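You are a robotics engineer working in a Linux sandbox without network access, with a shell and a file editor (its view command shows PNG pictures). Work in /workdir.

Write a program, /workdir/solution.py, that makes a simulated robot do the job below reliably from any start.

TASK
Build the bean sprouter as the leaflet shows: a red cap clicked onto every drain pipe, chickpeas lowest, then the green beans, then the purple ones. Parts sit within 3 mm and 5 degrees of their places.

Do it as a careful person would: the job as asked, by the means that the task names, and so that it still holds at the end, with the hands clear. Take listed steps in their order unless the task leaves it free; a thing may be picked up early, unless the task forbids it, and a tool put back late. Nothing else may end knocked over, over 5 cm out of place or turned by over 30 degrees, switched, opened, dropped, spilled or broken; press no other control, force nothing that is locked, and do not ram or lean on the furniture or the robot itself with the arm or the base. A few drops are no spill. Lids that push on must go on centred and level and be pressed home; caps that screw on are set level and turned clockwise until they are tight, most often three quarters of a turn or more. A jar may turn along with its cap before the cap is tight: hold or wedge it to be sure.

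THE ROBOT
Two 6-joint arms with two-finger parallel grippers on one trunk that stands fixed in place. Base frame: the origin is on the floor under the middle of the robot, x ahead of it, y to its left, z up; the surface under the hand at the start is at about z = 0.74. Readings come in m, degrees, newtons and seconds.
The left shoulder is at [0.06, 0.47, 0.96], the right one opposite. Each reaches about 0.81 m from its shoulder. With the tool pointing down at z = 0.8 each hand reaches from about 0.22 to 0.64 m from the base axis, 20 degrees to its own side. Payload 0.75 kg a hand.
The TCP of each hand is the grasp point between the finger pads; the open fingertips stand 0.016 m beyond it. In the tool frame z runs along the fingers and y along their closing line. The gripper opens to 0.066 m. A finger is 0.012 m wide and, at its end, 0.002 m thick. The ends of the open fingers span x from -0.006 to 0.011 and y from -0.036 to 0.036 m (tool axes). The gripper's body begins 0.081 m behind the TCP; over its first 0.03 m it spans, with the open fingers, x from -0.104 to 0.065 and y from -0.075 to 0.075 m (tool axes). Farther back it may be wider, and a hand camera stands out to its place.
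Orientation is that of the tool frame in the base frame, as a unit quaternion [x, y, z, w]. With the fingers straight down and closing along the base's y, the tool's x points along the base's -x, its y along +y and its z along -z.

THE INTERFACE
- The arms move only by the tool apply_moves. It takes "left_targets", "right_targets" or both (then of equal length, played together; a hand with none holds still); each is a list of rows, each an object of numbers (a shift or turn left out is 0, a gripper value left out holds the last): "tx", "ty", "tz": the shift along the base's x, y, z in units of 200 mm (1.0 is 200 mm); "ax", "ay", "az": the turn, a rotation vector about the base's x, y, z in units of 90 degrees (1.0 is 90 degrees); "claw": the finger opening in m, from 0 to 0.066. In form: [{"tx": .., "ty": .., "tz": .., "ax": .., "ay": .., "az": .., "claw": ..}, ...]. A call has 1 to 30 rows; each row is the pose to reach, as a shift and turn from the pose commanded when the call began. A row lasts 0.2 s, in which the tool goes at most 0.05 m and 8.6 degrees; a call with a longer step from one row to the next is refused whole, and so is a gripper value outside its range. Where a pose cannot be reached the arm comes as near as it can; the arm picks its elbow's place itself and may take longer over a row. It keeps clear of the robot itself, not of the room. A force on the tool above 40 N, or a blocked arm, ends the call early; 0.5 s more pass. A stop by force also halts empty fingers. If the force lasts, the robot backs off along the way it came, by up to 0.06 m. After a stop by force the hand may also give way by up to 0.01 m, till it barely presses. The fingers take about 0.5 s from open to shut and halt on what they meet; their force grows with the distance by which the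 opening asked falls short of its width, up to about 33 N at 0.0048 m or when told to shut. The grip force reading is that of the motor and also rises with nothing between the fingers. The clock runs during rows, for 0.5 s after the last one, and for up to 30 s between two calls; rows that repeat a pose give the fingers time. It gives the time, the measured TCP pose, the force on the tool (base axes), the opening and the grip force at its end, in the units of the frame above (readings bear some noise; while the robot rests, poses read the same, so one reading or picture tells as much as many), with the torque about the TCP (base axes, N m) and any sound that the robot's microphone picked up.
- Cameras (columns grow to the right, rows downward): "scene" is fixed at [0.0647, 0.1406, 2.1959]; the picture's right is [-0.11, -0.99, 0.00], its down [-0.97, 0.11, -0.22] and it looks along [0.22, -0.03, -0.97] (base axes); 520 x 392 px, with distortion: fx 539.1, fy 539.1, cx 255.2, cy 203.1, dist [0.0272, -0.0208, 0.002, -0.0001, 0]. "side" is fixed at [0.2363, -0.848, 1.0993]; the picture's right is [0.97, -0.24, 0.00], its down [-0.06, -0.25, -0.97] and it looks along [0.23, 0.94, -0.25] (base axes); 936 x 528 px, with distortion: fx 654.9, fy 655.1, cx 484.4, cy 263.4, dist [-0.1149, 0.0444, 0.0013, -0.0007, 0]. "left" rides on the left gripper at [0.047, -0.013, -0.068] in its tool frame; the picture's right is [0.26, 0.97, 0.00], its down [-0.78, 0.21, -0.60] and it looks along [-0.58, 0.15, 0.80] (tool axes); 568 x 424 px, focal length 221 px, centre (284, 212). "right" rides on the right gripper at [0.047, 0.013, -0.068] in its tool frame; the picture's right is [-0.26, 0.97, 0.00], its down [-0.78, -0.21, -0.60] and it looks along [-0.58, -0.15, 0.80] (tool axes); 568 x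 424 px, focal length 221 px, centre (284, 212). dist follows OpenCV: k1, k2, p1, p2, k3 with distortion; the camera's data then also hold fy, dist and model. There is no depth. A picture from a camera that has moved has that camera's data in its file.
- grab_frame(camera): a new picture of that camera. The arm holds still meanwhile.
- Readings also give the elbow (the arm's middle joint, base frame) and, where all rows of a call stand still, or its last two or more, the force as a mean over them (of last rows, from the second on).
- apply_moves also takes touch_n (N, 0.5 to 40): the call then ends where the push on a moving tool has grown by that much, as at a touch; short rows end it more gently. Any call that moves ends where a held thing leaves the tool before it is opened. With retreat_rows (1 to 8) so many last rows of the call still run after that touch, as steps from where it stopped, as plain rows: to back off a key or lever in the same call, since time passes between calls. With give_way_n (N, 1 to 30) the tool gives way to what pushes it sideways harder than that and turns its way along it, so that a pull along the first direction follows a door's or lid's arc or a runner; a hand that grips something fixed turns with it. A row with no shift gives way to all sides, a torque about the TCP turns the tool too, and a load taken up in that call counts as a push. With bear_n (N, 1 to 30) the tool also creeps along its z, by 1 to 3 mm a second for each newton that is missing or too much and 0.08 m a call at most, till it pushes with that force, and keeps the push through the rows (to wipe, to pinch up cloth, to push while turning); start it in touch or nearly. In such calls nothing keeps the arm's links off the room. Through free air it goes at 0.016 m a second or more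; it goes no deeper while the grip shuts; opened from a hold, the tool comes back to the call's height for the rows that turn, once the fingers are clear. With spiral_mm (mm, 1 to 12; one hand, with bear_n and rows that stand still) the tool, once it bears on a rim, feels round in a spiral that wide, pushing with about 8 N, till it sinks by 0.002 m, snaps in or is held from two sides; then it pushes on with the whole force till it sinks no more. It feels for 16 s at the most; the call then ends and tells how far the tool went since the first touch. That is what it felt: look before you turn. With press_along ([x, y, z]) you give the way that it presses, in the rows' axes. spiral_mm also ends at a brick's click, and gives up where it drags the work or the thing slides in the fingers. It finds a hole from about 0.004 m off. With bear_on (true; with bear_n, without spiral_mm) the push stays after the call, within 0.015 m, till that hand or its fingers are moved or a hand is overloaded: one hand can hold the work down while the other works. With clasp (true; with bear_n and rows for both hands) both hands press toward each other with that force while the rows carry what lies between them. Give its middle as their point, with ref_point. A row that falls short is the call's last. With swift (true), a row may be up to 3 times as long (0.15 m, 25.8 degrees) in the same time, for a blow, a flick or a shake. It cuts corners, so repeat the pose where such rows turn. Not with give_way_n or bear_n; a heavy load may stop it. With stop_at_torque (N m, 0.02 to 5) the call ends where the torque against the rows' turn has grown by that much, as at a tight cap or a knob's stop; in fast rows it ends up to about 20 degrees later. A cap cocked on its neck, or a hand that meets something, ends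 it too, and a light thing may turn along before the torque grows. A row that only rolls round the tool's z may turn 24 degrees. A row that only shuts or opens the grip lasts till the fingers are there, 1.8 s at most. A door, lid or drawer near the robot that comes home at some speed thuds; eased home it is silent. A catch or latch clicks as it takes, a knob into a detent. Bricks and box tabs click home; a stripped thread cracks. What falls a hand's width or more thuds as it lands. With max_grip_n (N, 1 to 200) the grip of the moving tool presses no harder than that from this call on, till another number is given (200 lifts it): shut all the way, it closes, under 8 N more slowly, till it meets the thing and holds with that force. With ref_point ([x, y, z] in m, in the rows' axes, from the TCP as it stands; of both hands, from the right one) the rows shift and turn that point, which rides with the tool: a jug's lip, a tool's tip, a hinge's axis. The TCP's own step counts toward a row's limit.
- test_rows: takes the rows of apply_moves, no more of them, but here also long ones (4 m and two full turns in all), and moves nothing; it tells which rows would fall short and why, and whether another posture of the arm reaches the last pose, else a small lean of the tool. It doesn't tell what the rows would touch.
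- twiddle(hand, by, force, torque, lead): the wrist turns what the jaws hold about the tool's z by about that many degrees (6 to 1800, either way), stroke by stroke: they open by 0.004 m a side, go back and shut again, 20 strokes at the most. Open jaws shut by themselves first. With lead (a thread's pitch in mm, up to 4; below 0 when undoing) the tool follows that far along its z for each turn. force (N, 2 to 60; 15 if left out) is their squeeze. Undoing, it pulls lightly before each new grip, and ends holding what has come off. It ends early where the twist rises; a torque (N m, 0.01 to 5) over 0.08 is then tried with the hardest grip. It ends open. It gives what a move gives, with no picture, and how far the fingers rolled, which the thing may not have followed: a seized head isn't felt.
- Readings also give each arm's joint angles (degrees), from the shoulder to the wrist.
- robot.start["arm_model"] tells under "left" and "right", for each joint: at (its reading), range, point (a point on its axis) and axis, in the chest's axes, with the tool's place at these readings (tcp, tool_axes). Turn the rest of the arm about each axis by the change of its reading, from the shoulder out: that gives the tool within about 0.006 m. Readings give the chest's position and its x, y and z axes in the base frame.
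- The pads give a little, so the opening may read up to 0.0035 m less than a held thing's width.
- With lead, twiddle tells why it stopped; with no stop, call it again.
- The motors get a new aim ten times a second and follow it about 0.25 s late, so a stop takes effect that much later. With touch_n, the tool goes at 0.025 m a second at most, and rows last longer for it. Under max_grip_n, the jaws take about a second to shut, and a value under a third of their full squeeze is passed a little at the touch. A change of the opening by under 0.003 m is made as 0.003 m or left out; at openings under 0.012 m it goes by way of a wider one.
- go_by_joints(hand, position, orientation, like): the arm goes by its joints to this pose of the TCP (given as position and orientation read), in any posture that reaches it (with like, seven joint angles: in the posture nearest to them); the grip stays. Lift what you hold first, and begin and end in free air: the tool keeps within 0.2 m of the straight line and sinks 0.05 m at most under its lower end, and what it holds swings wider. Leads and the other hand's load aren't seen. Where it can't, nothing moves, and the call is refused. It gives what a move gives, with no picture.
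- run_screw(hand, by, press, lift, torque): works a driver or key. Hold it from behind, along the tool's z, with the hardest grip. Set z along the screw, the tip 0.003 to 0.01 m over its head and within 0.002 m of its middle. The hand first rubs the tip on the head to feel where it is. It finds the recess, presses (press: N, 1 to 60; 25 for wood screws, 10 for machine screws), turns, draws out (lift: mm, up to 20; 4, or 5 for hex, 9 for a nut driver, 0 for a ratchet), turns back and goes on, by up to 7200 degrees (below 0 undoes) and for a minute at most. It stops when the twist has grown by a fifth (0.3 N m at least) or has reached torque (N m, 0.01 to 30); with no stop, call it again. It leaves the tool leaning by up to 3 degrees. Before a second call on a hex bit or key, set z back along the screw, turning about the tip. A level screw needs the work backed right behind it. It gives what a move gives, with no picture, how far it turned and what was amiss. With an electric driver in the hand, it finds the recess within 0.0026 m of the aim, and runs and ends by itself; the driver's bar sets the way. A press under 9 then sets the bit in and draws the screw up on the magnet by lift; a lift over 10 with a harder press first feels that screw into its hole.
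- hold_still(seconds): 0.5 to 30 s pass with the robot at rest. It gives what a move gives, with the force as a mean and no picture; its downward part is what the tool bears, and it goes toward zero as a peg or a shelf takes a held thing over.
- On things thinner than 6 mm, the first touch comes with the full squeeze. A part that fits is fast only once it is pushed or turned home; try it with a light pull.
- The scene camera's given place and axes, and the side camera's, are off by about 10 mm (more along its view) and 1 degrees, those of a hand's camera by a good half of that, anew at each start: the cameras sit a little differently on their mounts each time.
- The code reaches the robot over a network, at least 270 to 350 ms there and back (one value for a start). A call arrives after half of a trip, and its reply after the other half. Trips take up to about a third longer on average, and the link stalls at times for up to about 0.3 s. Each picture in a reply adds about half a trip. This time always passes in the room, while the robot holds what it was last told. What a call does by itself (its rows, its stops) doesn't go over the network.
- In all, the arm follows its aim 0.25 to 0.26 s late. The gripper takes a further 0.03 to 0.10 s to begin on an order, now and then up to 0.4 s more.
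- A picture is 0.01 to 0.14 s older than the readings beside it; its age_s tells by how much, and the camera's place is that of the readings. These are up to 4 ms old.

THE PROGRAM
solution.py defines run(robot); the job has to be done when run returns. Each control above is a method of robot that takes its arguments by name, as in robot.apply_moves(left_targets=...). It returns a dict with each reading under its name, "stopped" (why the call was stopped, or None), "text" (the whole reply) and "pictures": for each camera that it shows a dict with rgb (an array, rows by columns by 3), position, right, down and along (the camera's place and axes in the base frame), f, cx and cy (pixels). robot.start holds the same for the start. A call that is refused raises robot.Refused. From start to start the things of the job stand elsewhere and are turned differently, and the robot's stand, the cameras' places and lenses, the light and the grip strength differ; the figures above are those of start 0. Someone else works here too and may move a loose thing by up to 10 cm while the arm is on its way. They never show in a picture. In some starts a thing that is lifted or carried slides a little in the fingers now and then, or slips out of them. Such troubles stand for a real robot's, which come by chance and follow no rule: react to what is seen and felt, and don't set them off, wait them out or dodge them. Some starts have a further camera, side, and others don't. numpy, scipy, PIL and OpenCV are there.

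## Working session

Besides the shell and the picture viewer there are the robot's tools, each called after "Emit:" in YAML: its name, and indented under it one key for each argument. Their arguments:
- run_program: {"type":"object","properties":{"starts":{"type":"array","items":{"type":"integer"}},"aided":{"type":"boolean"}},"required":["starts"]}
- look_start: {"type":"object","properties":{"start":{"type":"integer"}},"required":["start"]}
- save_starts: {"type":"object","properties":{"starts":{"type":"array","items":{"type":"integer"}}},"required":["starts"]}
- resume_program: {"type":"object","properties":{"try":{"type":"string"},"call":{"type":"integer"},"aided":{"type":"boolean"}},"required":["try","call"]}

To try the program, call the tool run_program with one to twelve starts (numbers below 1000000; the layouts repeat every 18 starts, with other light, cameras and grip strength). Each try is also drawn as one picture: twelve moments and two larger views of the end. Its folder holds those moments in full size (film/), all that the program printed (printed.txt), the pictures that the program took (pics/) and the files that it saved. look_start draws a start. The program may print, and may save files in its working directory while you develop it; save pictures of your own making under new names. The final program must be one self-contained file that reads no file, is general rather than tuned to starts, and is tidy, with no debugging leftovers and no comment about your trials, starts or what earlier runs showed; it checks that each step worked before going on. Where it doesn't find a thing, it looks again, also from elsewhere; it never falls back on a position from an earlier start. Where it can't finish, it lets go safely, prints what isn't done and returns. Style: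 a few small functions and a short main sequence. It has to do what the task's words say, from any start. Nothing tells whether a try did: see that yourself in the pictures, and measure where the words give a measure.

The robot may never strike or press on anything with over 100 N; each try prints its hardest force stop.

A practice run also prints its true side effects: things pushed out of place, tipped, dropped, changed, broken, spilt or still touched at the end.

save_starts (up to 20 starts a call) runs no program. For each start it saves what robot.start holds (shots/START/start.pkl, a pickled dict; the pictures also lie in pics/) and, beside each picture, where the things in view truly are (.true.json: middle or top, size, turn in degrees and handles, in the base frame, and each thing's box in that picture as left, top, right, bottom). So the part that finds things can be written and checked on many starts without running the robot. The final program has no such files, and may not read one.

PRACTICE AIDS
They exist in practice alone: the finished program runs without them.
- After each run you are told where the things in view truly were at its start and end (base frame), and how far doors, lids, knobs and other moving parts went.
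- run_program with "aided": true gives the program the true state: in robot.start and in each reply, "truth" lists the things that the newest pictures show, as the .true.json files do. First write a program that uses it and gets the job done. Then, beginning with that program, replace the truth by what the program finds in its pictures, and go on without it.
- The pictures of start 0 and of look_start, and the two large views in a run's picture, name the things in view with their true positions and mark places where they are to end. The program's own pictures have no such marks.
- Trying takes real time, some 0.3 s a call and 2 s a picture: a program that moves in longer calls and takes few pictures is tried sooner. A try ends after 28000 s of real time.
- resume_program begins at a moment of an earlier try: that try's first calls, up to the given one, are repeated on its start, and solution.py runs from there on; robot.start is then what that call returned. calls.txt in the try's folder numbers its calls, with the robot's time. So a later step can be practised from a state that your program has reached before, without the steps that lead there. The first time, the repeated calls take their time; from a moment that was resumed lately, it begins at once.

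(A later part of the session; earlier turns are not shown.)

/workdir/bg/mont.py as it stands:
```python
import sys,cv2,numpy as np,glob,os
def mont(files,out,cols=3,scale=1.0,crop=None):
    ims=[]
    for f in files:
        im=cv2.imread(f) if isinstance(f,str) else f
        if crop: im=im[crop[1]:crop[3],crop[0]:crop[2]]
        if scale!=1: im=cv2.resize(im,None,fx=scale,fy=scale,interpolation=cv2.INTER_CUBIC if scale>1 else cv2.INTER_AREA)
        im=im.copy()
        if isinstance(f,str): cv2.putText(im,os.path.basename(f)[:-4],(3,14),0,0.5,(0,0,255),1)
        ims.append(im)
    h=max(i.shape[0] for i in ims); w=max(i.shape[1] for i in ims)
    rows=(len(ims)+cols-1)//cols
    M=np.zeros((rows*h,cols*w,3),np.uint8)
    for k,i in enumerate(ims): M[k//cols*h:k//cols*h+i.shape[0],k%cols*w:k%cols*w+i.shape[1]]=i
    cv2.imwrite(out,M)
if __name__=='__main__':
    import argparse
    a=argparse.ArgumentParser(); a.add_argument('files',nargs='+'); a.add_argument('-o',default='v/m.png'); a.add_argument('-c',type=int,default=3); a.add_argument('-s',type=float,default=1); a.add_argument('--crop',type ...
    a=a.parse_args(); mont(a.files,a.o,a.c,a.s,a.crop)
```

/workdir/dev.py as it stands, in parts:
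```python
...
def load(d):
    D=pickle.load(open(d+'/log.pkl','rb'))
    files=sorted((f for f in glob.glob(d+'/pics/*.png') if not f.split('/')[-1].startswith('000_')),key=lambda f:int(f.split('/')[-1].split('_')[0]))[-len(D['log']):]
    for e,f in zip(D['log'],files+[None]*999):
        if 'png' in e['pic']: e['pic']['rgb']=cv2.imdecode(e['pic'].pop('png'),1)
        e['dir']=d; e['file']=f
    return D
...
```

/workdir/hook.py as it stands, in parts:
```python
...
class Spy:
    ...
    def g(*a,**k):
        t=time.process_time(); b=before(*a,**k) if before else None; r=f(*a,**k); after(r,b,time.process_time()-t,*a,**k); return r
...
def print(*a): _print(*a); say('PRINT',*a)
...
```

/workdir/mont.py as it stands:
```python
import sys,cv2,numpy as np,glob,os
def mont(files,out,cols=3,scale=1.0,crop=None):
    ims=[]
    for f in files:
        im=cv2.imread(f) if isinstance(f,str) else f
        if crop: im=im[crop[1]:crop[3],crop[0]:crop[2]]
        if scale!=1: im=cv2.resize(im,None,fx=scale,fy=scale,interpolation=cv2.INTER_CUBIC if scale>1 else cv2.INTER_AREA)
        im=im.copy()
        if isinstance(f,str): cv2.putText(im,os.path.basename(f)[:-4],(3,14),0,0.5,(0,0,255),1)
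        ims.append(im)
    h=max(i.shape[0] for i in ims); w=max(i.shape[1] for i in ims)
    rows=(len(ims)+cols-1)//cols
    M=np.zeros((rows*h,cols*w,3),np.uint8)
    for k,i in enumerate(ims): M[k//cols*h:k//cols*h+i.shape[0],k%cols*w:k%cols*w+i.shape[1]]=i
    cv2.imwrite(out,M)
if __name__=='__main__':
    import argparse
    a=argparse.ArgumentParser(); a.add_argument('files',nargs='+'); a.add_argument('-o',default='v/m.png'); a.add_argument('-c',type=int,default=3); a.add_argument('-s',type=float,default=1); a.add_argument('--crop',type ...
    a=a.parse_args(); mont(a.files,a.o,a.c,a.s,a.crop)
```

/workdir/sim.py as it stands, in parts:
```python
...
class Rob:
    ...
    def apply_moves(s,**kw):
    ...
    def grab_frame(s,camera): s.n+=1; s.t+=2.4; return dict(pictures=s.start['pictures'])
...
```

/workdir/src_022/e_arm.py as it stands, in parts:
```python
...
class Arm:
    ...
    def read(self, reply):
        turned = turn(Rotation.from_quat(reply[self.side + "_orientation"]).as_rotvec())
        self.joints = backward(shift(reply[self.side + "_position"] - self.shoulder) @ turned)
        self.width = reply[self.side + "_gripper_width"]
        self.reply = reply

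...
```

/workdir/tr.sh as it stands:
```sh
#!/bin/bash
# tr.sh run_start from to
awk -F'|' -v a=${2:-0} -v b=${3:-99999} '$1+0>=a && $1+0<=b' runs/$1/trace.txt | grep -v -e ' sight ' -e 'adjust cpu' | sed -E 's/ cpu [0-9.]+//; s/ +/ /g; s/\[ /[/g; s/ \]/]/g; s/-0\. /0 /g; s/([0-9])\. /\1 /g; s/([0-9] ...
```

```bash
cd /workdir && cat src/e_arm.py; cat hook.py
```

```text
# ---------------------------------------------------------------- the arms

UPPER, KINK, FOREARM, HAND = 0.30594, 11.31 * DEG, 0.3, 0.2
TIP, OPEN = 0.016, 0.066
LOWEST = np.array([-150, -98, 26, -170, 12, -170]) * DEG
HIGHEST = np.array([150, 66, 170, 170, 123, 170]) * DEG
STIFFNESS = np.array([5.5, 5.5, 5.5, 2.4, 2.4, 2.4]) / DEG


def forearm(heading, shoulder, elbow):
    """The wrist's pose from the shoulder, with x along the forearm."""
    return (spin(Z, heading) @ spin(Y, shoulder + KINK - np.pi / 2) @ shift(UPPER * X)
            @ spin(Y, elbow - KINK) @ shift(FOREARM * X))


def forward(joints):
    """Tool poses from the shoulder for joint angles."""
    heading, shoulder, elbow, roll, pitch, twist = np.moveaxis(joints, -1, 0)
    return (forearm(heading, shoulder, elbow) @ spin(X, roll) @ spin(Y, pitch) @ spin(X, twist)
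            @ spin(Y, np.pi / 2) @ shift(HAND * Z))


def backward(pose):
    """Joint angles for tool poses from the shoulder; out of reach, the elbow passes its limit."""
    x, y, z = np.moveaxis(origin(pose) - HAND * pose[..., :3, 2], -1, 0)
    bend = np.arccos(np.clip((x * x + y * y + z * z - UPPER ** 2 - FOREARM ** 2) / (2 * UPPER * FOREARM), -1, 0.98))
    shoulder = np.arctan2(np.hypot(x, y), z) - np.arctan2(FOREARM * np.sin(bend), UPPER + FOREARM * np.cos(bend))
    arm = np.arctan2(y, x), shoulder - KINK, bend + KINK
    m = np.swapaxes(forearm(*arm), -1, -2)[..., :3, :3] @ (pose @ spin(Y, -np.pi / 2))[..., :3, :3]
    return np.stack(arm + (np.arctan2(m[..., 1, 0], -m[..., 2, 0]), np.arccos(np.clip(m[..., 0, 0], -1, 1)),
                           np.arctan2(m[..., 0, 1], m[..., 0, 2])), -1)


def slack(joints):
    """How far the joints stay from their limits."""
    return np.minimum(joints - LOWEST, HIGHEST - joints).min(-1)


def softness(joints):
    """How far the joints sag below their commands, and how far friction holds them back."""
    load = 1.03 * np.sin(joints[..., 1:2] + KINK) + 0.85 * np.sin(joints[..., 1:2] + joints[..., 2:3])
    load = load * np.eye(6)[1]
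    return (load + [0, 0, 0.35, 0, 0, 0]) * DEG, (0.48 * load + [0.11, 0.48, 0.36, 0.1, 0.2, 0.15]) * DEG


def between(start, end, count):
    """Poses on the straight way from one to another."""
    share = np.arange(1, count + 1)[:, None] / count
    poses = turn(share * rotvec(end @ inv(start))) @ start
    poses[:, :3, 3] = origin(start) + share * (origin(end) - origin(start))
    return poses


class Arm:
    """One arm. Its `flaws` are the errors of its joints' zeros, camera mount and footing."""

    def __init__(self, robot, side):
        self.robot, self.side = robot, side
        self.sign = 1 if side == "left" else -1
        self.shoulder = np.round(robot.start["chest position"], 3) + robot.start["arm_model"][side]["point"][1]
        self.home = backward(shift([-0.04, -0.27 * self.sign, 0.09]) @ spin(Z, -95 * DEG * self.sign) @ spin(Y, np.pi))
        self.flaws, self.lag, self.doubt = np.zeros(15), np.zeros(6), 0.03
        self.claw, self.held, self.parked, self.snapped = OPEN, None, False, False
        self.read(robot.start)
        self.aim = self.joints.copy()
        picture = robot.start["pictures"][side]
        self.mount = inv(shift(self.shoulder) @ forward(self.joints)) @ camera_pose(picture)
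        self.views = [View(picture, self.camera(self.joints))] * 2

    def read(self, reply):
        turned = turn(Rotation.from_quat(reply[self.side + "_orientation"]).as_rotvec())
        self.joints = backward(shift(reply[self.side + "_position"] - self.shoulder) @ turned)
        self.width = reply[self.side + "_gripper_width"]
        self.reply = reply

    def tool(self, joints, flaws=None):
        flaws = self.flaws if flaws is None else flaws
        return shift(self.shoulder + flaws[12:]) @ forward(joints + flaws[:6])

    def lens(self, flaws):
        return shift(flaws[6:9]) @ self.mount @ turn(flaws[9:12])

    def camera(self, joints, flaws=None):
        return self.tool(joints, flaws) @ self.lens(self.flaws if flaws is None else flaws)

    def solve(self, pose):
        return backward(shift(-self.shoulder - self.flaws[12:]) @ pose) - self.flaws[:6]

    @property
    def pose(self):
        return self.tool(self.joints)

    def reach(self, points):
        """How far the points are from the shoulder, seen from above."""
        return norm((points - self.shoulder)[..., :2])

    def look(self):
        picture = self.robot.grab_frame(camera=self.side)["pictures"][self.side]
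        view = View(picture, self.camera(self.joints), self.joints)
        if self.held or self.claw == OPEN:
            self.views[bool(self.held)] = view
        return view

    def play(self, aims, **options):
        """Commands the joint angles one after the other; tells whether nothing stopped the arm."""
        rows = []
        for start, end in zip(np.r_[[self.aim], aims], aims):
            poses = forward(np.linspace(start, end, 11))
            steps = inv(poses[:-1]) @ poses[1:]
            count = int(10 * max(norm(origin(steps)).max() / (0.025 if self.held else 0.045), norm(rotvec(steps)).max() / (8 * DEG))) + 1
            rows.extend(np.linspace(start, end, count + 1)[1:])
        self.parked = False
        for batch in np.array_split(rows, len(rows) // 22 + 1):
            start, poses = forward(self.aim), forward(batch)
            moves = np.c_[(origin(poses) - origin(start)) / 0.2, rotvec(poses @ inv(start)) / (90 * DEG)]
            targets = [dict(zip(("tx", "ty", "tz", "ax", "ay", "az"), move), claw=float(self.claw))
                       for move in moves.tolist()]
            self.read(self.robot.apply_moves(**{self.side + "_targets": targets}, **options))
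            self.snapped |= "snap" in str(self.reply.get("heard"))
            self.aim = self.joints.copy() if self.reply["stopped"] else batch[-1]
            if self.reply["stopped"]:
                return False
        return True

    def follow(self, path, learn=True):
        """Goes along a path of joint angles, leading each joint by what its friction holds back."""
        sag, friction = softness(path)
        way = np.clip(np.diff(np.r_[[self.joints], path], axis=0) * max(len(path), 4) / (0.2 * DEG), -1, 1)
        aims = path - sag - self.lag
        led = aims + way * friction
        if not self.play(np.r_[led, [led[-1], led[-1], aims[-1]]]):
            raise Failed(f"the {self.side} arm was stopped: {self.reply['stopped']}")
        if learn:
            self.lag = self.lag + 0.5 * (self.joints - path[-1]) * (abs(way[-1]) == 1)

    def slide(self, goal, step=0.012, learn=True):
        """Goes straight to a pose."""
        way = inv(self.pose) @ goal
        count = int(max(norm(origin(way)) / step, norm(rotvec(way)) / (5 * DEG))) + 1
        path = self.solve(between(self.pose, goal, count))
        if slack(path).min() < min(slack(self.joints), 0) - 3 * DEG:
            raise Failed("the way is out of reach")
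        self.follow(path, learn)

    def settle(self, goal, within):
        """Corrects the tool's pose until it rests near the goal; its height matters less."""
        for _ in range(5):
            miss = norm((origin(self.pose) - origin(goal)) * [1, 1, 0.6]), norm(rotvec(inv(goal) @ self.pose)) * 0.06
            if max(miss) < within:
                return
            self.slide(goal)

    def nestle(self, goal, wobble):
        """Goes slowly to a pose while the wrist circles, in the end ever more narrowly."""
        share = np.arange(1, 41)[:, None] / 40
        path = self.joints + np.minimum(share / 0.7, 1) * (self.solve(goal) - self.joints)
        path[:, 3:5] += wobble * np.minimum(share * 10, 2 - 2 * share).clip(0, 1) * np.sin(10 * np.pi * share + [0, 1.6])
        self.follow(path, learn=False)

    def press(self, goal, forces):
        """Pushes straight down at a pose with one force after the other, until there is a click."""
        joints = self.solve(goal)
        levers = (forward(joints + 1e-6 * np.eye(6)) - forward(joints))[:, 2, 3] / 1e-6
        sag, friction = softness(joints)
        for force in forces:
            if self.snapped:
                return
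            lead = -levers * force / STIFFNESS - np.clip(levers / 0.05, -1, 1) * friction
            self.play(joints - sag - self.lag + np.outer([0.3, 0.5, 0.7, 0.85, 1, 1, 1, 0.5, 0], lead))

    def grip(self, opening):
        self.claw = opening
        self.play(np.array([self.aim] * 4))

    def park(self):
        """Swings the empty hand back over the robot, out of the scene camera's view."""
        pose = forward(self.home)
        like = np.insert(self.home * [-self.sign, 1, 1, -self.sign, 1, -self.sign], 2, 0) / DEG
        self.read(self.robot.go_by_joints(
            hand=self.side, position=(self.shoulder + origin(pose)).tolist(),
            orientation=Rotation.from_matrix(pose[:3, :3]).as_quat().tolist(), like=like.tolist()))
        self.aim, self.lag, self.parked = self.home, np.zeros(6), True
# dev only
import pickle, time, traceback, copy, sys
np.set_printoptions(linewidth=200,suppress=True,precision=1)
NAMES={'sprouter base':'base','sprouter tier':'tier','water tank':'tank','chickpea sieve':'chickpeas','mung bean sieve':'green beans','adzuki bean sieve':'purple beans','sprouter lid':'lid','siphon cap':'cap'}
CAP=[900]; LOG=[]; CALLS=[]; MOVES=[]; TRUTH=[None]; EXTRA={}; SNAP={}; TRACE=[]; SPY=[None]; T0=time.time()
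def say(*a):
    s=SPY[0]; line='%d|%.0f '%((s.n,s.t) if s else (0,0))+' '.join('%.2f'%x if isinstance(x,(float,np.floating)) else str(x) for x in a); TRACE.append(line)
    if s: open('trace.txt','a').write(line+'\n')
def tpart(t):
    k=NAMES[t['name']]; c=np.array(t['centre']); tilt=t.get('tilt',0)
    if k=='cap' or tilt>3 or 'foot_top_z' not in t:
        a=(spin(Z,t.get('yaw',0)*DEG)@spin(Y,tilt*DEG))[:3,2] if k=='cap' else Z.copy()
        return Part(k,c-a*SHAPES[k].height*MM/2,a,tilt)
    return Part(k,c-Z*SHAPES[k].height*MM/2,Z.copy(),tilt)
def true(p):
    c=[tpart(t) for t in TRUTH[0] or [] if NAMES.get(t['name'])==p.kind]
    c=min(c,key=lambda q:norm(q.middle-p.middle),default=None)
    return c if c and norm(c.middle-p.middle)<.12 else None
def vs(p):
    t=true(p); return '%s %s lean %.1f q %.2f'%(p.kind,(p.middle/MM).round(),p.lean/DEG,p.quality)+(' err %s tilt %d'%((p.middle-t.middle)/MM,t.quality) if t else '')
class Spy:
    def __init__(s,robot): s.robot=robot; s.start=robot.start; s.Refused=robot.Refused; s.n=0; s.t=0; s.tag=''; TRUTH[0]=robot.start.get('truth'); SPY[0]=s
    def __getattr__(s,name):
        def call(**kw):
            if s.n>CAP[0]: raise KeyError('call cap')
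            s.n+=1; r=getattr(s.robot,name)(**kw); s.t=r.get('t',s.t)
            if name=='grab_frame':
                p=dict(r['pictures'][kw['camera']]); p.pop('rgb')
                LOG.append(dict(n=s.n,cam=kw['camera'],pic=p,truth=r.get('truth'),tag='/'.join(f.name for f in traceback.extract_stack()[-8:] if f.name in('sight','locate','pick','hover','sight_stack','line_up','scene_view','overviews'))))
                TRUTH[0]=r.get('truth')
            else:
                odd=[l for l in r['text'].splitlines() if not l.startswith(('t:','left_','right_','chest','left joints','right joints','stops so far')) and 'joints allow' not in l]
                if r.get('stopped') or odd: say('  !!',name,r.get('stopped'),[l for l in odd if l!=r.get('stopped')])
                CALLS.append(dict(n=s.n,name=name,kw=kw,r={k:v for k,v in r.items() if k not in('pictures','text','truth')},stack=[f.name for f in traceback.extract_stack()[-16:] if f.name!='g']))
            return r
        return call
def wrap(name,after,before=None,owner=None):
    f=getattr(owner,name) if owner else globals()[name]
    def g(*a,**k):
        t=time.process_time(); b=before(*a,**k) if before else None; r=f(*a,**k); after(r,b,time.process_time()-t,*a,**k); return r
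    setattr(owner,name,g) if owner else globals().__setitem__(name,g)
def bare(p): return dict(p.__dict__) if p else None
def tilt(pose): return 'tilt %.0f'%(angle(pose[:3,2],-Z)/DEG)
def off(arm,pose): return '%s %s'%((origin(arm.pose)-origin(pose))/MM,rotvec(arm.pose@inv(pose))/DEG)
def rel(bench,p):
    a,b=true(p),bench.stack and true(bench.bowl)
    return 'TRUE rel %s tilt %d'%((a.middle-b.middle-Z*(a.shape.height-b.shape.height)*MM/2)/MM,a.quality) if a and b else ''
wrap('follow',lambda r,b,t,s,path,learn=True:MOVES.append(dict(n=s.robot.n,side=s.side,q0=b[0],path=path,lag=b[1],q=s.joints.copy(),learn=learn,held=s.held and s.held.kind,force=s.reply[s.side+'_force'])),lambda s,*a,**k:(s.joints.copy(),s.lag.copy()),Arm)
wrap('look',lambda v,b,t,s:LOG[-1].update(joints=v.joints,pose=v.pose,held=bare(s.held),tool=s.pose),None,Arm)
wrap('settle',lambda r,b,t,s,goal,w:say('   settle',s.robot.n-b,off(s,goal)),lambda s,*a:s.robot.n,Arm)
wrap('press',lambda r,b,t,s,goal,f:say('   press',s.robot.n-b,off(s,goal),s.snapped,s.width/MM),lambda s,*a:s.robot.n,Arm)
wrap('grip',lambda r,b,t,s,o:say('   grip',o/MM,s.width/MM),None,Arm)
wrap('sight',lambda r,b,t,arm,bench,m,att,w:say(' sight',arm.side,att,r and vs(r.moved(arm.camera(arm.joints))),r and (r.moved(arm.camera(arm.joints)).middle-m.middle)/MM,'cpu',t))
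def cal(places,b,t,bench,scene,spotted,p0,S):
    EXTRA['cal']=dict(spotted=spotted,places=places,S={a.side:s for a,s in S.items()})
    if sum(map(len,S.values()))%12==0: say(' adjust cpu',t,[(a.flaws/FLAWS,np.sqrt((sighting_misfit(a,a.flaws,places,S[a])**2).mean(0))) for a in bench.arms if S[a]],bench.scene_flaws/SCENE_FLAWS)
wrap('adjust',cal)
def refitted(r,b,t,arm,bench,p,w,lean): LOG[-1].update(guess=b,fit=bare(p),ok=r,within=w,levels=bench.levels(p.middle),below=bare(bench.stack and bench.bowl)); say('  refit',arm.side,r,vs(p),'moved',(p.foot-b['foot'])/MM,rel(bench,p) if bench.stack and norm((p.foot-bench.bowl.foot)[:2])<.05 else '','cpu',t)
wrap('refit',refitted,lambda arm,bench,p,w,lean:bare(p))
wrap('measure_held',lambda f,b,t,arm,v,d:say('  held',vs(f),'shift',(f.middle-b.middle)@arm.pose[:3,:3]/MM,(f.axis-b.axis)@arm.pose[:3,:3]/DEG,'w',arm.width/MM),lambda arm,v,d:arm.held.moved(arm.pose))
wrap('plan_grasp',lambda r,b,t,bench,p,*a:p in bench.loose and a[2:]!=(0,) and say('  plan',p.kind,r[0],r[1] and r[1].side,r[1] and tilt(r[2])))
wrap('move_stack',lambda r,b,t,bench,bowl:say('  stack moved',(bench.bowl.foot-b)/MM),lambda bench,bowl:bench.bowl.foot)
LAST=[None]
wrap('fit_round',lambda r,b,t,*a:LAST.__setitem__(0,r))
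def lined(r,b,t,arm,bench):
    held=arm.held.moved(LOG[-1]['tool']); f=LAST[0]
    if f.kind!=bench.bowl.kind or abs(f.foot[2]-bench.bowl.foot[2])>.02: f=bench.bowl
    LOG[-1].update(fit=bare(f),guess=b); say('  line',tilt(arm.pose),r,vs(f),'moved',(f.top-Part(**b).top)/MM,rel(bench,held),'est',(held.foot-f.foot)/MM)
wrap('line_up',lined,lambda arm,bench:bare(bench.bowl))
wrap('slide',lambda r,b,t,s,goal,step=.012,learn=True:learn or say('   down',off(s,goal),s.snapped),None,Arm)
wrap('release',lambda r,b,t,arm,bench,*a:say('  release',b),lambda arm,bench,*a:(arm.held.moved(arm.pose).foot/MM,bench.stack and (arm.held.moved(arm.pose).foot-bench.bowl.foot)/MM,'F',arm.reply[arm.side+'_force']))
def snap(bench,tag):
    SNAP[bench.robot.n]=pickle.dumps(dict(tag=tag,boards=bench.boards,scene_flaws=bench.scene_flaws,stack=[bare(p) for p in bench.stack],loose=[bare(p) for p in bench.loose],
        arms=[{k:(bare(v) if k=='held' else [(w.free,w.focal,w.centre) for w in v] if k=='views' else v) for k,v in a.__dict__.items() if k not in('robot','reply')} for a in bench.arms])); dump(bench.robot)
def restore(robot,folder,n):
    D=pickle.loads(pickle.load(open('/workdir/runs/'+folder+'/log.pkl','rb'))['snap'][n]); b=Bench.__new__(Bench); b.robot=robot; robot.n=n; b.arms=[]; b.snags,b.visited=[],False
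    b.boards,b.scene_flaws,b.stack,b.loose=D['boards'],D['scene_flaws'],[Part(**p) for p in D['stack']],[Part(**p) for p in D['loose']]
    for d in D['arms']:
        a=Arm.__new__(Arm); a.__dict__.update(d); a.robot=robot; a.held=a.held and Part(**a.held); a.reply=robot.start; vs_=[]
        for free,focal,centre in d['views']: v=View.__new__(View); v.free,v.focal,v.centre=free,focal,centre; vs_.append(v)
        a.views=vs_; b.arms.append(a)
    return b
wrap('add',lambda r,b,t,bench,k:say('DONE',k,'real %.0f'%(time.time()-T0)),lambda bench,k:(say('STEP',k),snap(bench,k)))
wrap('mount',lambda *a:0,lambda arm,bench:snap(bench,'mount'))
wrap('nestle',lambda r,b,t,s,goal,w:say('   down',off(s,goal),'F',s.reply[s.side+'_force']),None,Arm)
def dump(spy): pickle.dump(dict(log=LOG,calls=CALLS,moves=MOVES,start={k:v for k,v in spy.start.items() if k!='pictures'},extra=EXTRA,snap=SNAP),open('log.pkl','wb'))
_print=print
def print(*a): _print(*a); say('PRINT',*a)
def devrun(f):
    def run(robot):
        spy=Spy(robot)
        try: f(spy)
        except Exception: print(traceback.format_exc()[-500:])
        dump(spy); print('calls',spy.n,'pics',len(LOG),'real %.0f'%(time.time()-T0))
    return run
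run=devrun(run)
```

```bash
cd /workdir && cat src/a_head.py
```

```text
"""Builds the bean sprouter in the leaflet's order with two soft arms and their cameras."""
from contextlib import suppress
from dataclasses import dataclass, replace

import cv2
import numpy as np
from numpy.linalg import inv
from scipy import ndimage
from scipy.optimize import least_squares
from scipy.signal import fftconvolve
from scipy.spatial.transform import Rotation

MM = 0.001
DEG = np.pi / 180
X, Y, Z = np.eye(3)
SKEW = np.pad(np.cross(np.eye(3), np.eye(3)[:, None]), ((0, 0), (0, 1), (0, 1)))
TABLE, BOARD = 0.740, 0.752


class Failed(Exception):
    """A step that did not work out."""


# ---------------------------------------------------------------- geometry

def norm(vector):
    return np.sqrt(np.einsum("...i,...i", vector, vector))


def unit(vector):
    return vector / (norm(vector)[..., None] + 1e-30)


def angle(a, b):
    return np.arctan2(norm(np.cross(a, b)), (a * b).sum(-1))


def shift(vector):
    """Poses (4 x 4) that shift by the given vectors."""
    pose = np.tile(np.eye(4), np.shape(vector)[:-1] + (1, 1))
    pose[..., :3, 3] = vector
    return pose


def turn(vector):
    """Poses that turn by the given rotation vectors."""
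    by = norm(vector)[..., None, None]
    skew = np.tensordot(unit(np.asarray(vector)), SKEW, 1)
    return np.eye(4) + np.sin(by) * skew + (1 - np.cos(by)) * skew @ skew


def spin(axis, by):
    return turn(np.multiply.outer(by, axis))


def swing(a, b):
    """The smallest turn that takes direction a to direction b."""
    axis = np.cross(a, b)
    return spin(unit(axis) if norm(axis) > 1e-9 else X, angle(a, b))


def rotvec(pose):
    return Rotation.from_matrix(pose[..., :3, :3]).as_rotvec()


def origin(pose):
    return pose[..., :3, 3]


def carry(pose, points):
    """The points, moved by one pose or by each of many."""
    return points @ np.swapaxes(pose[..., :3, :3], -1, -2) + (origin(pose)[..., None, :] if pose.ndim > 2 else origin(pose))


def product(*sets):
    """Every way of chaining one pose of each set."""
    poses = np.eye(4)[None]
    for more in sets:
        poses = (poses[:, None] @ np.reshape(more, (-1, 4, 4))).reshape(-1, 4, 4)
    return poses


def ring(count):
    return spin(Z, np.arange(count) * 2 * np.pi / count)


# ---------------------------------------------------------------- the parts

@dataclass
class Shape:
    """A round part in mm: circles (r, z) that show as edges, solid rings (r0, r1, z0, z1)
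    and discs (r, z) with their tint (the logarithms of red and of blue over green)."""
    radius: float
    height: float
    circles: tuple
    solids: tuple
    tints: tuple = ()
    clear: bool = False
    rough: bool = False

    @property
    def contrast(self):
        return 3.0 if self.clear else 8.0


WHITE, WOOD = (0.01, -0.03), (0.22, -0.33)
RIMS = (56, 44), (53, 44), (56, 6.4), (53, 11.2), (48.7, 8.3), (48.6, 4.3)
WALLS = (53, 56, 7, 44), (49, 52, 0, 8), (0, 52, 0, 3), (0, 4, 0, 18)
PIPE_TOP, CAP_TOP = (3.4, 18), (6, 28)
SIEVE = 47.5, 28, ((46.3, 8), (47.9, 8), (48, 1), (15.1, 28), (10.4, 28)), ((0, 47.5, 0, 7), (0, 15, 0, 28))
SHAPES = {
    "tank": Shape(56, 44, (*RIMS, PIPE_TOP), WALLS, ((45, 20, (-0.42, 0.25)),)),
    "green beans": Shape(*SIEVE, ((45, 10, (-0.18, -0.44)),), rough=True),
    "purple beans": Shape(*SIEVE, ((45, 10, (0.37, 0.06)),), rough=True),
    "lid": Shape(57, 36, ((57.4, 9), (13, 35)), ((0, 57, 6, 9), (0, 13, 22, 35)), ((55, 9, WHITE), (11, 35, WOOD))),
    "base": Shape(62, 45, ((57, 45), (53, 45), (53, 6), (62, 0)), ((53, 57, 0, 45),), ((45, 20, WHITE),)),
    "chickpeas": Shape(*SIEVE, ((45, 10, (0.17, -0.33)),), rough=True),
    "tier": Shape(56, 44, (*RIMS, (52, 6), PIPE_TOP), WALLS, clear=True),
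    "cap": Shape(9, 24, ((9, 0), (9, 21), (6, 24)), ((0, 9, 0, 24),)),
}
BOWLS = ("base", "tier", "tank")


@dataclass(eq=False)
class Part:
    """A part's place: the middle of its foot (a cap's mouth) and its axis from there up."""
    kind: str
    foot: np.ndarray
    axis: np.ndarray
    quality: float = 0.0
    capped: bool = False

    @property
    def shape(self):
        shape = SHAPES[self.kind]
        return replace(shape, circles=shape.circles[:-1] + (CAP_TOP,)) if self.capped else shape

    @property
    def top(self):
        return self.foot + self.axis * self.shape.height * MM

    @property
    def middle(self):
        return (self.foot + self.top) / 2

    @property
    def lean(self):
        return angle(self.axis, Z)

    @property
    def frame(self):
        """A pose at the foot with z along the axis and y level."""
        return shift(self.foot) @ spin(Z, np.arctan2(self.axis[1], self.axis[0])) @ spin(Y, self.lean)

    def moved(self, pose):
        return replace(self, foot=carry(pose, self.foot), axis=pose[:3, :3] @ self.axis)

    def onto(self, other):
        """The smallest move that takes this part to another's place."""
        return shift(other.middle) @ swing(self.axis, other.axis) @ shift(-self.middle)

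    def outline(self, count):
        """Points on the part's circles, and the circles' directions there."""
        out = (swing(Z, self.axis) @ ring(count))[:, :3, 0]
        points = [self.foot + (r * out + z * self.axis) * MM for r, z in self.shape.circles]
        return np.array(points), np.cross(self.axis, out)

    def hides(self, points, eye):
        """Which of the points lie behind the part's opaque rings, as seen from the eye."""
        axes = self.frame[:3, :3]
        start = (points - self.foot) @ axes / MM
        ray = (eye - points) @ axes / MM
        flat = ray[..., :2] / np.maximum(ray[..., 2:], 1e-6)
        nearest = start[..., 2] - (start[..., :2] * flat).sum(-1) / ((flat ** 2).sum(-1) + 1e-9)
        hidden = np.zeros(nearest.shape, bool)
        for r0, r1, z0, z1 in () if self.shape.clear else self.shape.solids:
            low = np.maximum(start[..., 2] + 1.0, z0)
            at = [norm(start[..., :2] + flat * (z - start[..., 2])[..., None])
                  for z in (low, np.full_like(low, z1), np.clip(nearest, low, z1))]
            hidden |= (low < z1) & (at[2] < r1 - 0.1) & (np.maximum(at[0], at[1]) > r0 + 0.1)
        return hidden

    def distance(self, points):
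        """How far the points are from the part, at the least."""
        local = (points - self.foot) / MM
        z = local @ self.axis
        r = norm(local - z[..., None] * self.axis)
        return MM * np.min([np.maximum(np.maximum(r - r1, r0 - r if r0 else -r1), np.maximum(z - z1, z0 - z))
                            for r0, r1, z0, z1 in self.shape.solids], 0)
```

```bash
cd /workdir && cat pv.py pc.py tq.sh; ./tq.sh 022_start85 100 125 | cut -c1-200; echo; ./tq.sh 022_start77 128 150 | cut -c1-200
```

```text
"""pv.py run n1 n2 ... : montage of logged pictures with fits"""
exec(open('dev.py').read())
ims=[]; D=None; sc=float(sys.argv[1]); cols=int(sys.argv[2])
for a in sys.argv[3:]:
    if '_' in a: D=load('runs/'+a); E={e['n']:e for e in D['log']}; continue
    e=E[int(a)]; v=eview(e); parts=[Part(**e['fit'])] if e.get('fit') else []
    if e.get('held'): parts.append(Part(**e['held']).moved(e['tool']))
    im=draw(v,parts if '-' not in a else []); cv2.putText(im,a+' '+e['tag'],(5,15),0,.5,(0,255,255),1); ims.append(cv2.resize(im,(568,424)))
mont(ims,'v/m.png',cols,sc)
"""pc.py cols run n.. : crops around the logged fit, raw and with the fit"""
exec(open('dev.py').read())
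ims=[]; cols=int(sys.argv[1])
for a in sys.argv[2:]:
    if '_' in a: D=load('runs/'+a); E={e['n']:e for e in D['log']}; continue
    e=E[abs(int(a))]; v=eview(e); f=Part(**e['fit']) if e.get('fit') else Part(**e['held']).moved(e['tool']); parts=[f]
    uv=v.project(f.outline(24)[0]).reshape(-1,2); c=uv.mean(0); h=max(np.ptp(uv,axis=0).max()*.62,40)
    im=draw(v,parts if '-' not in a else [],3); im=cv2.getRectSubPix(im,(int(6*h),int(6*h)),tuple(map(float,c*3))); im=cv2.resize(im,(480,480),interpolation=cv2.INTER_AREA)
    cv2.putText(im,a+' '+e['tag'],(5,15),0,.5,(0,255,255),1); ims.append(im)
mont(ims,'v/m.png',cols,1)
#!/bin/bash
./tr.sh $1 $2 $3 200 | grep -e 'line' -e 'TRUE' -e 'down' -e PRINT -e DONE -e press -e False -e '!!' | sed -E 's/the commanded pose.*//; s/ moved \[[^]]*\]//; s/\[[0-9]+ -?[0-9]+ [0-9]+\]//; s/((down|press [0-9]+) \[[^]]*\]) \[[^]]*\]/\1/; s/tilt [0-9]+ TRUE rel/T/; s/refit (.)[a-z]+/\1/; s/ +/ /g; s/ True//; s/lean /l/; s/tilt /t/g' | cut -c1-110
103 l tier l0.3 q 0.53 err [2.6 -3.4 0.8] T [-1 0 39.5] t0
103 DONE tier real 609
115 PRINT cap: the cap is not in the hand

142 PRINT cap: the cap is not in the hand
146 r False cap l0.0 q 0.00 
148 r False cap l0.0 q 0.00 
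150 r tier l0.2 q 0.55 err [-4.6 0 0.5] T [0 0 0] t0
```

```bash
cd /workdir && cat sim.py | head -120; cat t49.py; cat t51.py
```

```text
"""kinematic dry run with perfect vision: python3 sim.py layout [seed] [-v]"""
exec(open('dev.py').read()); LOG.append({})
def world(k,rng):
    T=json.load(open(f'shots/{k}/pics/000_scene.true.json'))['things']
    more=json.load(open(f'shots/{k+18}/pics/000_scene.true.json'))['things']+sum([load(d)['log'][0]['truth'] for d in glob.glob('runs/013_*') if int(d.split('start')[1])%18==k],[])
    for t in more:
        if not any(u['name']==t['name'] and np.allclose(u['centre'],t['centre'],atol=.01) for u in T): T.append(t)
    boards=[shift(t['centre'])@spin(Z,(t['yaw']+90)*DEG) for t in T if 'board' in t['name']]; parts=[]
    for t in T:
        if t['name'] in NAMES:
            if t['name']=='siphon cap': t['yaw']=rng.uniform(0,360); t.setdefault('tilt',90)
            p=tpart(t)
            while p.kind=='cap' and p.middle[2]<.755 and min(outside(b,p.outline(16)[0]).min() for b in boards)<-.0005: t['yaw']=rng.uniform(0,360); p=tpart(t)
            if p.kind=='tier' and t.get('tilt',0)>3: a=(spin(Z,70*DEG)@spin(Y,t['tilt']*DEG))[:3,2]; p=Part('tier',p.middle-a*.022,a)
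            parts.append(p)
    if len(sys.argv)>2 and int(sys.argv[2])>=10:
        m=origin(np.mean(boards,0)); rng=np.random.default_rng(int(sys.argv[2])*100+k); parts=[p for p in parts if p.kind!='cap']
        for p in parts:
            old=p.foot
            for _ in range(20):
                p.foot=old+np.r_[rng.uniform(-.02,.02,2),0]
                if p.lean<.01 and all(norm((p.foot-q.foot)[:2])>(p.shape.radius+q.shape.radius+12)*MM for q in parts if q is not p) and (min(outside(b,p.foot) for b in boards)<-.03 or p.kind=='base' and min(outside(b,p.foot) for b in boards)>.065): break
                p.foot=old
        while sum(p.kind=='cap' for p in parts)<4:
            side=1 if sum(p.kind=='cap' for p in parts)<2 else -1
            c=m+[rng.uniform(-.2,-.11) if rng.random()<.7 else rng.uniform(-.1,.11),side*rng.uniform(.13,.42),0]; u=rng.random(); a=Z if u<.12 else -Z if u<.16 else spin(Z,rng.uniform(0,7))[:3,0]
            e=min(outside(b,c) for b in boards); c[2]=(BOARD if e<0 else TABLE)+(.012 if a[2] else .009); p=Part('cap',c-a*.012,a); O=p.outline(16)[0].reshape(-1,3)
            if (e<-.004 or min(outside(b,O).min() for b in boards)>0) and min(q.distance(O).min() for q in parts)>.02 and min(norm((O[:,None]-carry(b,PEGS))[...,:2]).min() for b in boards)>.004 and min(norm((c-carry(b,PEGS))[...,:2]).min() for b in boards)>.012: parts.append(p)
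    return boards,parts
class Rob:
    class Refused(Exception): pass
    def __init__(s,k): s.start=pickle.load(open(f'shots/{k}/start.pkl','rb')); s.r=dict(s.start); s.n=0; s.t=0; s.P={h:shift(s.start[h+'_position'])@turn(Rotation.from_quat(s.start[h+'_orientation']).as_rotvec()) for h in('left','right')}; s.worst=9
    def rep(s):
        s.n+=1; s.t+=.85
        for h in s.P: s.r[h+'_position']=origin(s.P[h]).tolist(); s.r[h+'_orientation']=Rotation.from_matrix(s.P[h][:3,:3]).as_quat().tolist()
        return dict(s.r,heard='snap' if any(f.name=='press' for f in traceback.extract_stack()) else '')
    def go_by_joints(s,hand,position,orientation,like): s.P[hand]=shift(position)@turn(Rotation.from_quat(orientation).as_rotvec()); return s.rep()
    def apply_moves(s,**kw):
        for h in s.P:
            if h+'_targets' in kw:
                P0=s.P[h].copy(); arm=[a for a in B.arms if a.side==h][0]; assert len(kw[h+'_targets'])<=30
                for r in kw[h+'_targets']:
                    P=turn(np.array([r['ax'],r['ay'],r['az']])*90*DEG)@P0; P[:3,3]=origin(P0)+.2*np.array([r['tx'],r['ty'],r['tz']]); d=inv(s.P[h])@P
                    assert norm(origin(d))<.05 and norm(rotvec(d))<8.6*DEG; s.P[h]=P; s.t+=.2
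                    if norm(origin(d))>.014:
                        g=B.gaps(carry(P,hand_points(arm.claw,arm.held)[0])).min(1)
                        if g.min()<.006: print('  close',s.n,h,g.argmin(),g.min()/MM,[f.name for f in traceback.extract_stack()[-12:] if f.name!='g'][-7:-3])
                    if slack(backward(shift(-arm.shoulder)@P))<-4*DEG: print('  limit',backward(shift(-arm.shoulder)@P)/DEG)
        return s.rep()
    def grab_frame(s,camera): s.n+=1; s.t+=2.4; return dict(pictures=s.start['pictures'])
STIFFNESS*=1e3
def softness(q): return 0*q,0*q
k=int(sys.argv[1]); rng=np.random.default_rng(int(sys.argv[2]) if len(sys.argv)>2 else 0); rob=Rob(k); B=Bench(rob); B.boards,B.loose=world(k,rng); NOTES=[]
def say(*a):
    if '-v' in sys.argv: print(*a)
    if 'plan' in a[0]: NOTES.append('%s:%s%s/%.1f'%(a[1][:3],a[3] and a[3][0],a[4] and a[4][5:],a[2]))
def dump(r): pass
def refit(arm,bench,p,w,lean):
    arm.look()
    if any(f.name=='find_on_stack' for f in traceback.extract_stack()) and p.kind!=bench.bowl.kind: return False
    if p.kind=='cap' and p.foot[2]<.775:
        m=p.middle; p.axis=Z if p.lean<30*DEG else -Z if p.lean>150*DEG else unit(p.axis*[1,1,0]); m[2]=bench.level(m)+(.012 if p.axis[2] else .009); p.foot=m-p.axis*.012
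    return True
def measure_held(arm,v,d): return arm.held.moved(arm.pose)
def gripping(arm): return arm.held is not None
def fit_round(view,g,*a): LAST[0]=g; return replace(g,quality=1)
def scene_view(bench):
    for arm in bench.arms: put_away(arm,bench)
    v=copy.copy(B.arms[0].views[0]); v.joints=None; return v
def spot_parts(view,bench,kinds): return list(bench.loose)
for a in B.arms: a.park(); a.doubt=.012
if '-i' in sys.argv: raise SystemExit
t0=time.time()
try:
    for kind in STEPS:
        if any(p.kind==kind for p in B.loose): add(B,kind)
        else: print('missing',kind); B.stack.append(seat_for(B,kind))
except Failed as e: print('FAILED',e)
print(k,'site',B.stack[0].foot[:2]/MM,'calls',rob.n,'time %.0f cpu %.0f'%(rob.t,time.time()-t0),' '.join(NOTES))
import sys
src=open('sim.py').read().split("if '-i' in sys.argv")[0]; exec(src)
old=relay
def relay(bench,p):
    try: return old(bench,p)
    except Failed:
        print(p.middle/MM,p.axis,[(q.kind,(q.middle/MM).round().tolist()) for q in bench.loose])
        for arm in B.arms:
            R=[]
            for poses,cost in grasps(p):
                held=p.moved(inv(poses[0])); hand=hand_points(opening(held)); s=strain(arm,poses); c=B.crowding(poses,hand,p)
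                R.append((cost+(s+c).min(),cost,s[(s+c).argmin()],c[(s+c).argmin()],angle(poses[0][:3,2],-Z)/DEG,abs(held.axis[1]),choose(arm,bench,poses,cost,hand,p)[0]))
            print('  ',arm.side,np.array(sorted(R)[:4]).round(1).tolist())
        for b,c in halfway_berths(bench,p,bench.nearest(p)): print(np.unique((origin(b)[:,:2]/MM/20).round()*20,axis=0).tolist(),np.percentile(c,[0,10,50]))
        raise SystemExit
for kind in STEPS: add(B,kind)
exec(open('dev.py').read())
for d in sys.argv[1:]:
    D=load('runs/'+d); L=D['log']; s=''; prev=None; print(d); b0=None; last=None
    for e in L:
        if e['tag']=='line_up': last=e
        if not e.get('truth'): continue
        T=[tpart(t) for t in e['truth'] if t['name'] in NAMES]; b=[t for t in T if t.kind=='base']
        if not b or e['tag'] not in('line_up','sight_stack/locate','locate','overviews/scene_view'): continue
        b=b[0]; up=sorted([t for t in T if t.kind in('tier','tank','lid') and norm((t.foot-b.foot)[:2])<.01 and abs((t.foot[2]-.779+.019)%.038-.019)<.003 and not(e['tag']=='line_up')],key=lambda t:t.foot[2])
        if not up: continue
        b0=b0 or b; f=lambda d:'%2d,%2d'%tuple((d[:2]/MM).round()); now='[%s] '%f(b.foot-b0.foot)+'  '.join(f(t.foot-b0.foot) for t in up)
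        if last: print('  %3d %s %-5s'%(last['n'],last['cam'][0],last['held']['kind'][:5]),now); last=None
```

```bash
cd /workdir && cat tr.sh; ./tr.sh 022_start85 104 118 200 | cut -c1-190; echo; ./tr.sh 022_start77 130 143 200 | cut -c1-190; export OMP_NUM_THREADS=1; python3 pv.py 0.8 2 022_start85 110 115 022_start77 137 142
```

```text
#!/bin/bash
# tr.sh run_start from to
awk -F'|' -v a=${2:-0} -v b=${3:-99999} '$1+0>=a && $1+0<=b' runs/$1/trace.txt | grep -v -e ' sight ' -e 'adjust cpu' | sed -E 's/ cpu [0-9.]+//; s/ +/ /g; s/\[ /[/g; s/ \]/]/g; s/-0\. /0 /g; s/([0-9])\. /\1 /g; s/([0-9])\.\]/\1]/g; s/^([0-9]+)\|[0-9]+/\1/; s/array//g' | cut -c1-${4:-170}
108 refit right True cap [297 -107 761] lean 89.9 q 0.99 err [2.4 -5.3 0.1] tilt 90 moved [8.8 -2.8 9.1] 
108 plan cap 3.36 right tilt 28
108 plan cap 7.00 None None
110 refit right True cap [298 -107 761] lean 90.0 q 0.93 err [2.8 -5.2 0.1] tilt 90 moved [0.3 0.1 0] 
111 settle 0 [0.8 -0.7 -1] [-0.1 0.1 -0.1]
112 settle 0 [0.8 -0.2 -0] [0.2 0 -0.3]
113 grip 0.00 0.00
115 PRINT cap: the cap is not in the hand
116 grip 12.00 11.80

135 refit right True cap [319 -261 761] lean 89.9 q 0.92 err [-4.5 -1 -0.1] tilt 89 moved [-4.6 14 8.9] 
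135 plan cap 1.67 right tilt 28
135 plan cap 7.00 None None
137 refit right True cap [320 -262 761] lean 90.0 q 1.00 err [-4.3 -1.5 0.1] tilt 89 moved [0.3 -0.6 0.2] 
138 settle 0 [0.6 0.2 0.4] [-0.1 0.1 -0]
139 settle 0 [0.1 1.3 -0.5] [0.1 0.3 -0.1]
140 grip 0.00 0.00
142 PRINT cap: the cap is not in the hand
143 grip 12.00 12.00
```

View /workdir/v/m.png

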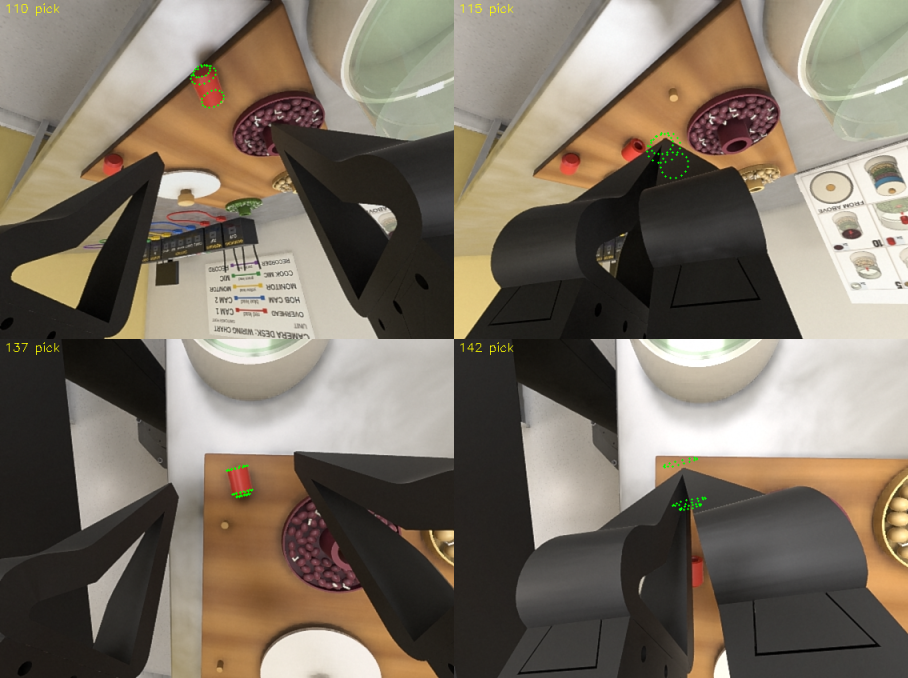

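```bash
cd /workdir && cat > t52.py <<'E'
exec(open('dev.py').read())
for d,ns in(('022_start85',(108,110,115,118,119,120)),('022_start77',(135,137,142,146,148,150,152,153))):
    D=load('runs/'+d)
    for e in D['log']:
        if e['n'] in ns: print(d,e['n'],e['cam'],[(np.round(np.array(t['centre'])*1000).astype(int).tolist(),t.get('tilt'),t.get('yaw')) for t in e['truth'] if t['name']=='siphon cap'])
    for c in D['calls']:
        if ns[1]<c['n']<ns[2]:
            r=c['r']; print('  ',c['n'],c['stack'][-4:],np.round(np.array(r['right_position'])*1000,1),r['right_force'],r['right_gripper_width'],r['right_gripper_force'],r.get('heard'))
E
python3 t52.py; grep -i -e 'moved' -e 'someone' -e 'side eff' runs/022_start85/printed.txt runs/022_start77/printed.txt | head; ls runs/022_start85
```

```text
022_start85 108 right [([316, 356, 761], 90, -20.0), ([521, 352, 761], 90, -95.0), ([295, -102, 761], 90, 153.0), ([297, -250, 761], 90, 81.0)]
022_start85 110 right [([316, 356, 761], 90, -20.0), ([521, 352, 761], 90, -95.0), ([295, -102, 761], 90, 153.0), ([297, -250, 761], 90, 81.0)]
022_start85 115 right [([316, 356, 761], 90, -20.0), ([521, 352, 761], 90, -95.0), ([336, -182, 761], 90, 10.0), ([301, -249, 761], 89, 15.0)]
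022_start85 120 scene [([316, 356, 761], 90, -20.0), ([521, 352, 761], 90, -95.0), ([336, -182, 761], 90, 10.0), ([301, -249, 761], 89, 15.0)]
   111 ['slide', 'follow', 'play', 'call'] [ 293.8 -110.4  787.9] [-0.1, -1.8, 0.1] 0.03 0.1 None
   112 ['slide', 'follow', 'play', 'call'] [ 294.2 -110.   768.9] [-1.4, 0.3, -0.6] 0.03 0.1 None
   113 ['pinch', 'grip', 'play', 'call'] [ 294.1 -109.8  769. ] [0.1, 0.5, 0.0] 0.0 26.0 None
   114 ['slide', 'follow', 'play', 'call'] [ 293.2 -110.8  828.8] [0.7, 2.2, -2.2] 0.0 25.7 None
022_start77 135 right [([391, 272, 749], 89, 61.0), ([306, 257, 749], 89, 74.0), ([548, -364, 761], 89, -83.0), ([324, -260, 761], 89, 18.0)]
022_start77 137 right [([391, 272, 749], 89, 61.0), ([306, 257, 749], 89, 74.0), ([548, -364, 761], 89, -83.0), ([324, -260, 761], 89, 18.0)]
022_start77 142 right [([391, 272, 749], 89, 61.0), ([306, 257, 749], 89, 74.0), ([548, -364, 761], 89, -83.0), ([329, -341, 761], 89, 6.0)]
022_start77 146 right [([391, 272, 749], 89, 61.0), ([306, 257, 749], 89, 74.0), ([548, -364, 761], 89, -83.0), ([329, -341, 761], 89, 6.0)]
022_start77 148 right [([391, 272, 749], 89, 61.0), ([306, 257, 749], 89, 74.0), ([548, -364, 761], 89, -83.0), ([329, -341, 761], 89, 6.0)]
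022_start77 150 right [([391, 272, 749], 89, 61.0), ([306, 257, 749], 89, 74.0), ([548, -364, 761], 89, -83.0), ([329, -341, 761], 89, 6.0)]
022_start77 153 scene [([391, 272, 749], 89, 61.0), ([306, 257, 749], 89, 74.0), ([548, -364, 761], 89, -83.0), ([329, -341, 761], 89, 6.0)]
   138 ['slide', 'follow', 'play', 'call'] [ 322.9 -268.7  788.2] [-0.1, -1.1, 0.1] 0.03 0.2 None
   139 ['slide', 'follow', 'play', 'call'] [ 321.7 -268.4  767. ] [-1.4, -0.3, -0.6] 0.03 0.1 None
   140 ['pinch', 'grip', 'play', 'call'] [ 322.2 -268.6  767.1] [-2.0, -0.5, -0.2] 0.0 25.7 None
   141 ['slide', 'follow', 'play', 'call'] [ 324.7 -265.8  826.8] [0.1, -0.1, -1.2] 0.0 25.7 None
runs/022_start77/printed.txt:cap: the cap has moved
calls.txt
film
film.png
log.pkl
pics
printed.txt
solution.py
trace.txt
```

```bash
cd /workdir && sed -n '135,141p' runs/022_start77/calls.txt | cut -c1-200; cat x8.py | head -30; cat build.py; cat > x9.py <<'E'
def run(robot):
    D=pickle.load(open('/workdir/runs/022_start77/log.pkl','rb'))
    for c in D['calls']:
        if 137<c['n']<141:
            r=robot.apply_moves(**c['kw']); g=robot.grab_frame(camera='right')
            print(c['n'],r['right_gripper_width'],[(np.round(np.array(t['centre'])*1000).astype(int).tolist(),t.get('yaw')) for t in g['truth'] if t['name']=='siphon cap' and t['centre'][1]<0])
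E
python3 build.py hook.py x9.py; export OMP_NUM_THREADS=1 OPENBLAS_NUM_THREADS=1; (for a in "2 11" "7 11" "8 12" "15 12"; do echo "== $a"; python3 t49.py $a; done > /tmp/t49.out 2>&1 &)
```

```text
135 363.2 s grab_frame
136 370.1 s apply_moves
137 370.5 s grab_frame
138 374.1 s apply_moves
139 376.4 s apply_moves
140 378.6 s apply_moves
141 381.1 s apply_moves
import glob
def which(robot):
    base=[t['centre'] for t in robot.start['truth'] if t['name']=='sprouter lid'][0]
    best=[]
    for f in glob.glob('/workdir/runs/019_*/log.pkl'):
        D=pickle.load(open(f,'rb')); n=max(D['snap'])
        best+=[(norm(np.subtract(t['centre'],base)),f.split('/')[-2],n) for e in D['log'] if e['n']==n for t in e['truth'] if t['name']=='sprouter lid']
    return min(best)[1:]
SHAPES['sp']=Shape(62,227,((62,0),(57,200),(13,226)),((0,57,0,200),))
def sideview(arm,bench,part,toward,distance):
    view, lens = arm.views[0], arm.lens(arm.flaws); turns=product(ring(24), downward([-20, 0, 15, 30, 45]))
    across = flat_grid((-0.6, -0.6), (0.61, 0.5), 0.15).reshape(-1, 3)
    spots = carry(lens, np.concatenate([unit(across + Z) * distance * more for more in (1, 1.2)]))
    far = np.repeat([0, 0.3], len(across)) + 0.3 * np.tile(norm(across), 2)
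    poses = product(shift(part.middle), turns, shift(-spots)); costs = np.add.outer(np.zeros(len(turns)), far).ravel()
    fine = slack(arm.solve(poses)) > 0; poses, costs = poses[fine], costs[fine]
    rim = part.outline(12)[0][:2].reshape(-1, 3); rim = part.middle + (rim - part.middle) * 1.1
    seen = view.sees(view.pixels(carry(inv(lens), carry(inv(poses), rim)))); eyes = origin(poses @ lens)
    costs = costs + 6 * (1 - seen.mean(1)) + (angle(eyes - part.middle, toward) / (15 * DEG)) ** 2
    points, room = hand_points(arm.claw)
    return choose(arm, bench, poses, costs, (points, room + arm.doubt), floor=CLUTTER)
def around(arm,bench,azs,slant,dist):
    sp=Part('sp',bench.stack[0].foot,Z); arm.claw=OPEN
    for az in azs:
        c,pose=sideview(arm,bench,sp,(spin(Z,az*DEG)@spin(Y,slant*DEG))[:3,2],dist)
        if pose is None: say('no view',arm.side,az); continue
        with suppress(Failed):
            travel(arm,bench,pose); arm.look(); LOG[-1].update(tag='side',stack=[bare(p) for p in bench.stack]); e=origin(arm.camera(arm.joints))-sp.middle
            say('side',arm.side,az,c,np.arctan2(e[1],e[0])/DEG,angle(e,Z)/DEG,norm(e))
def state():
import glob,sys
s=''.join(open(f).read() for f in sorted(glob.glob('/workdir/src/*.py')))
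for f in sys.argv[1:]: s+='\n\n'+open(f).read()
open('/workdir/solution.py','w').write(s); compile(s,'solution.py','exec'); print(len(s.splitlines()),'lines')
1595 lines
```

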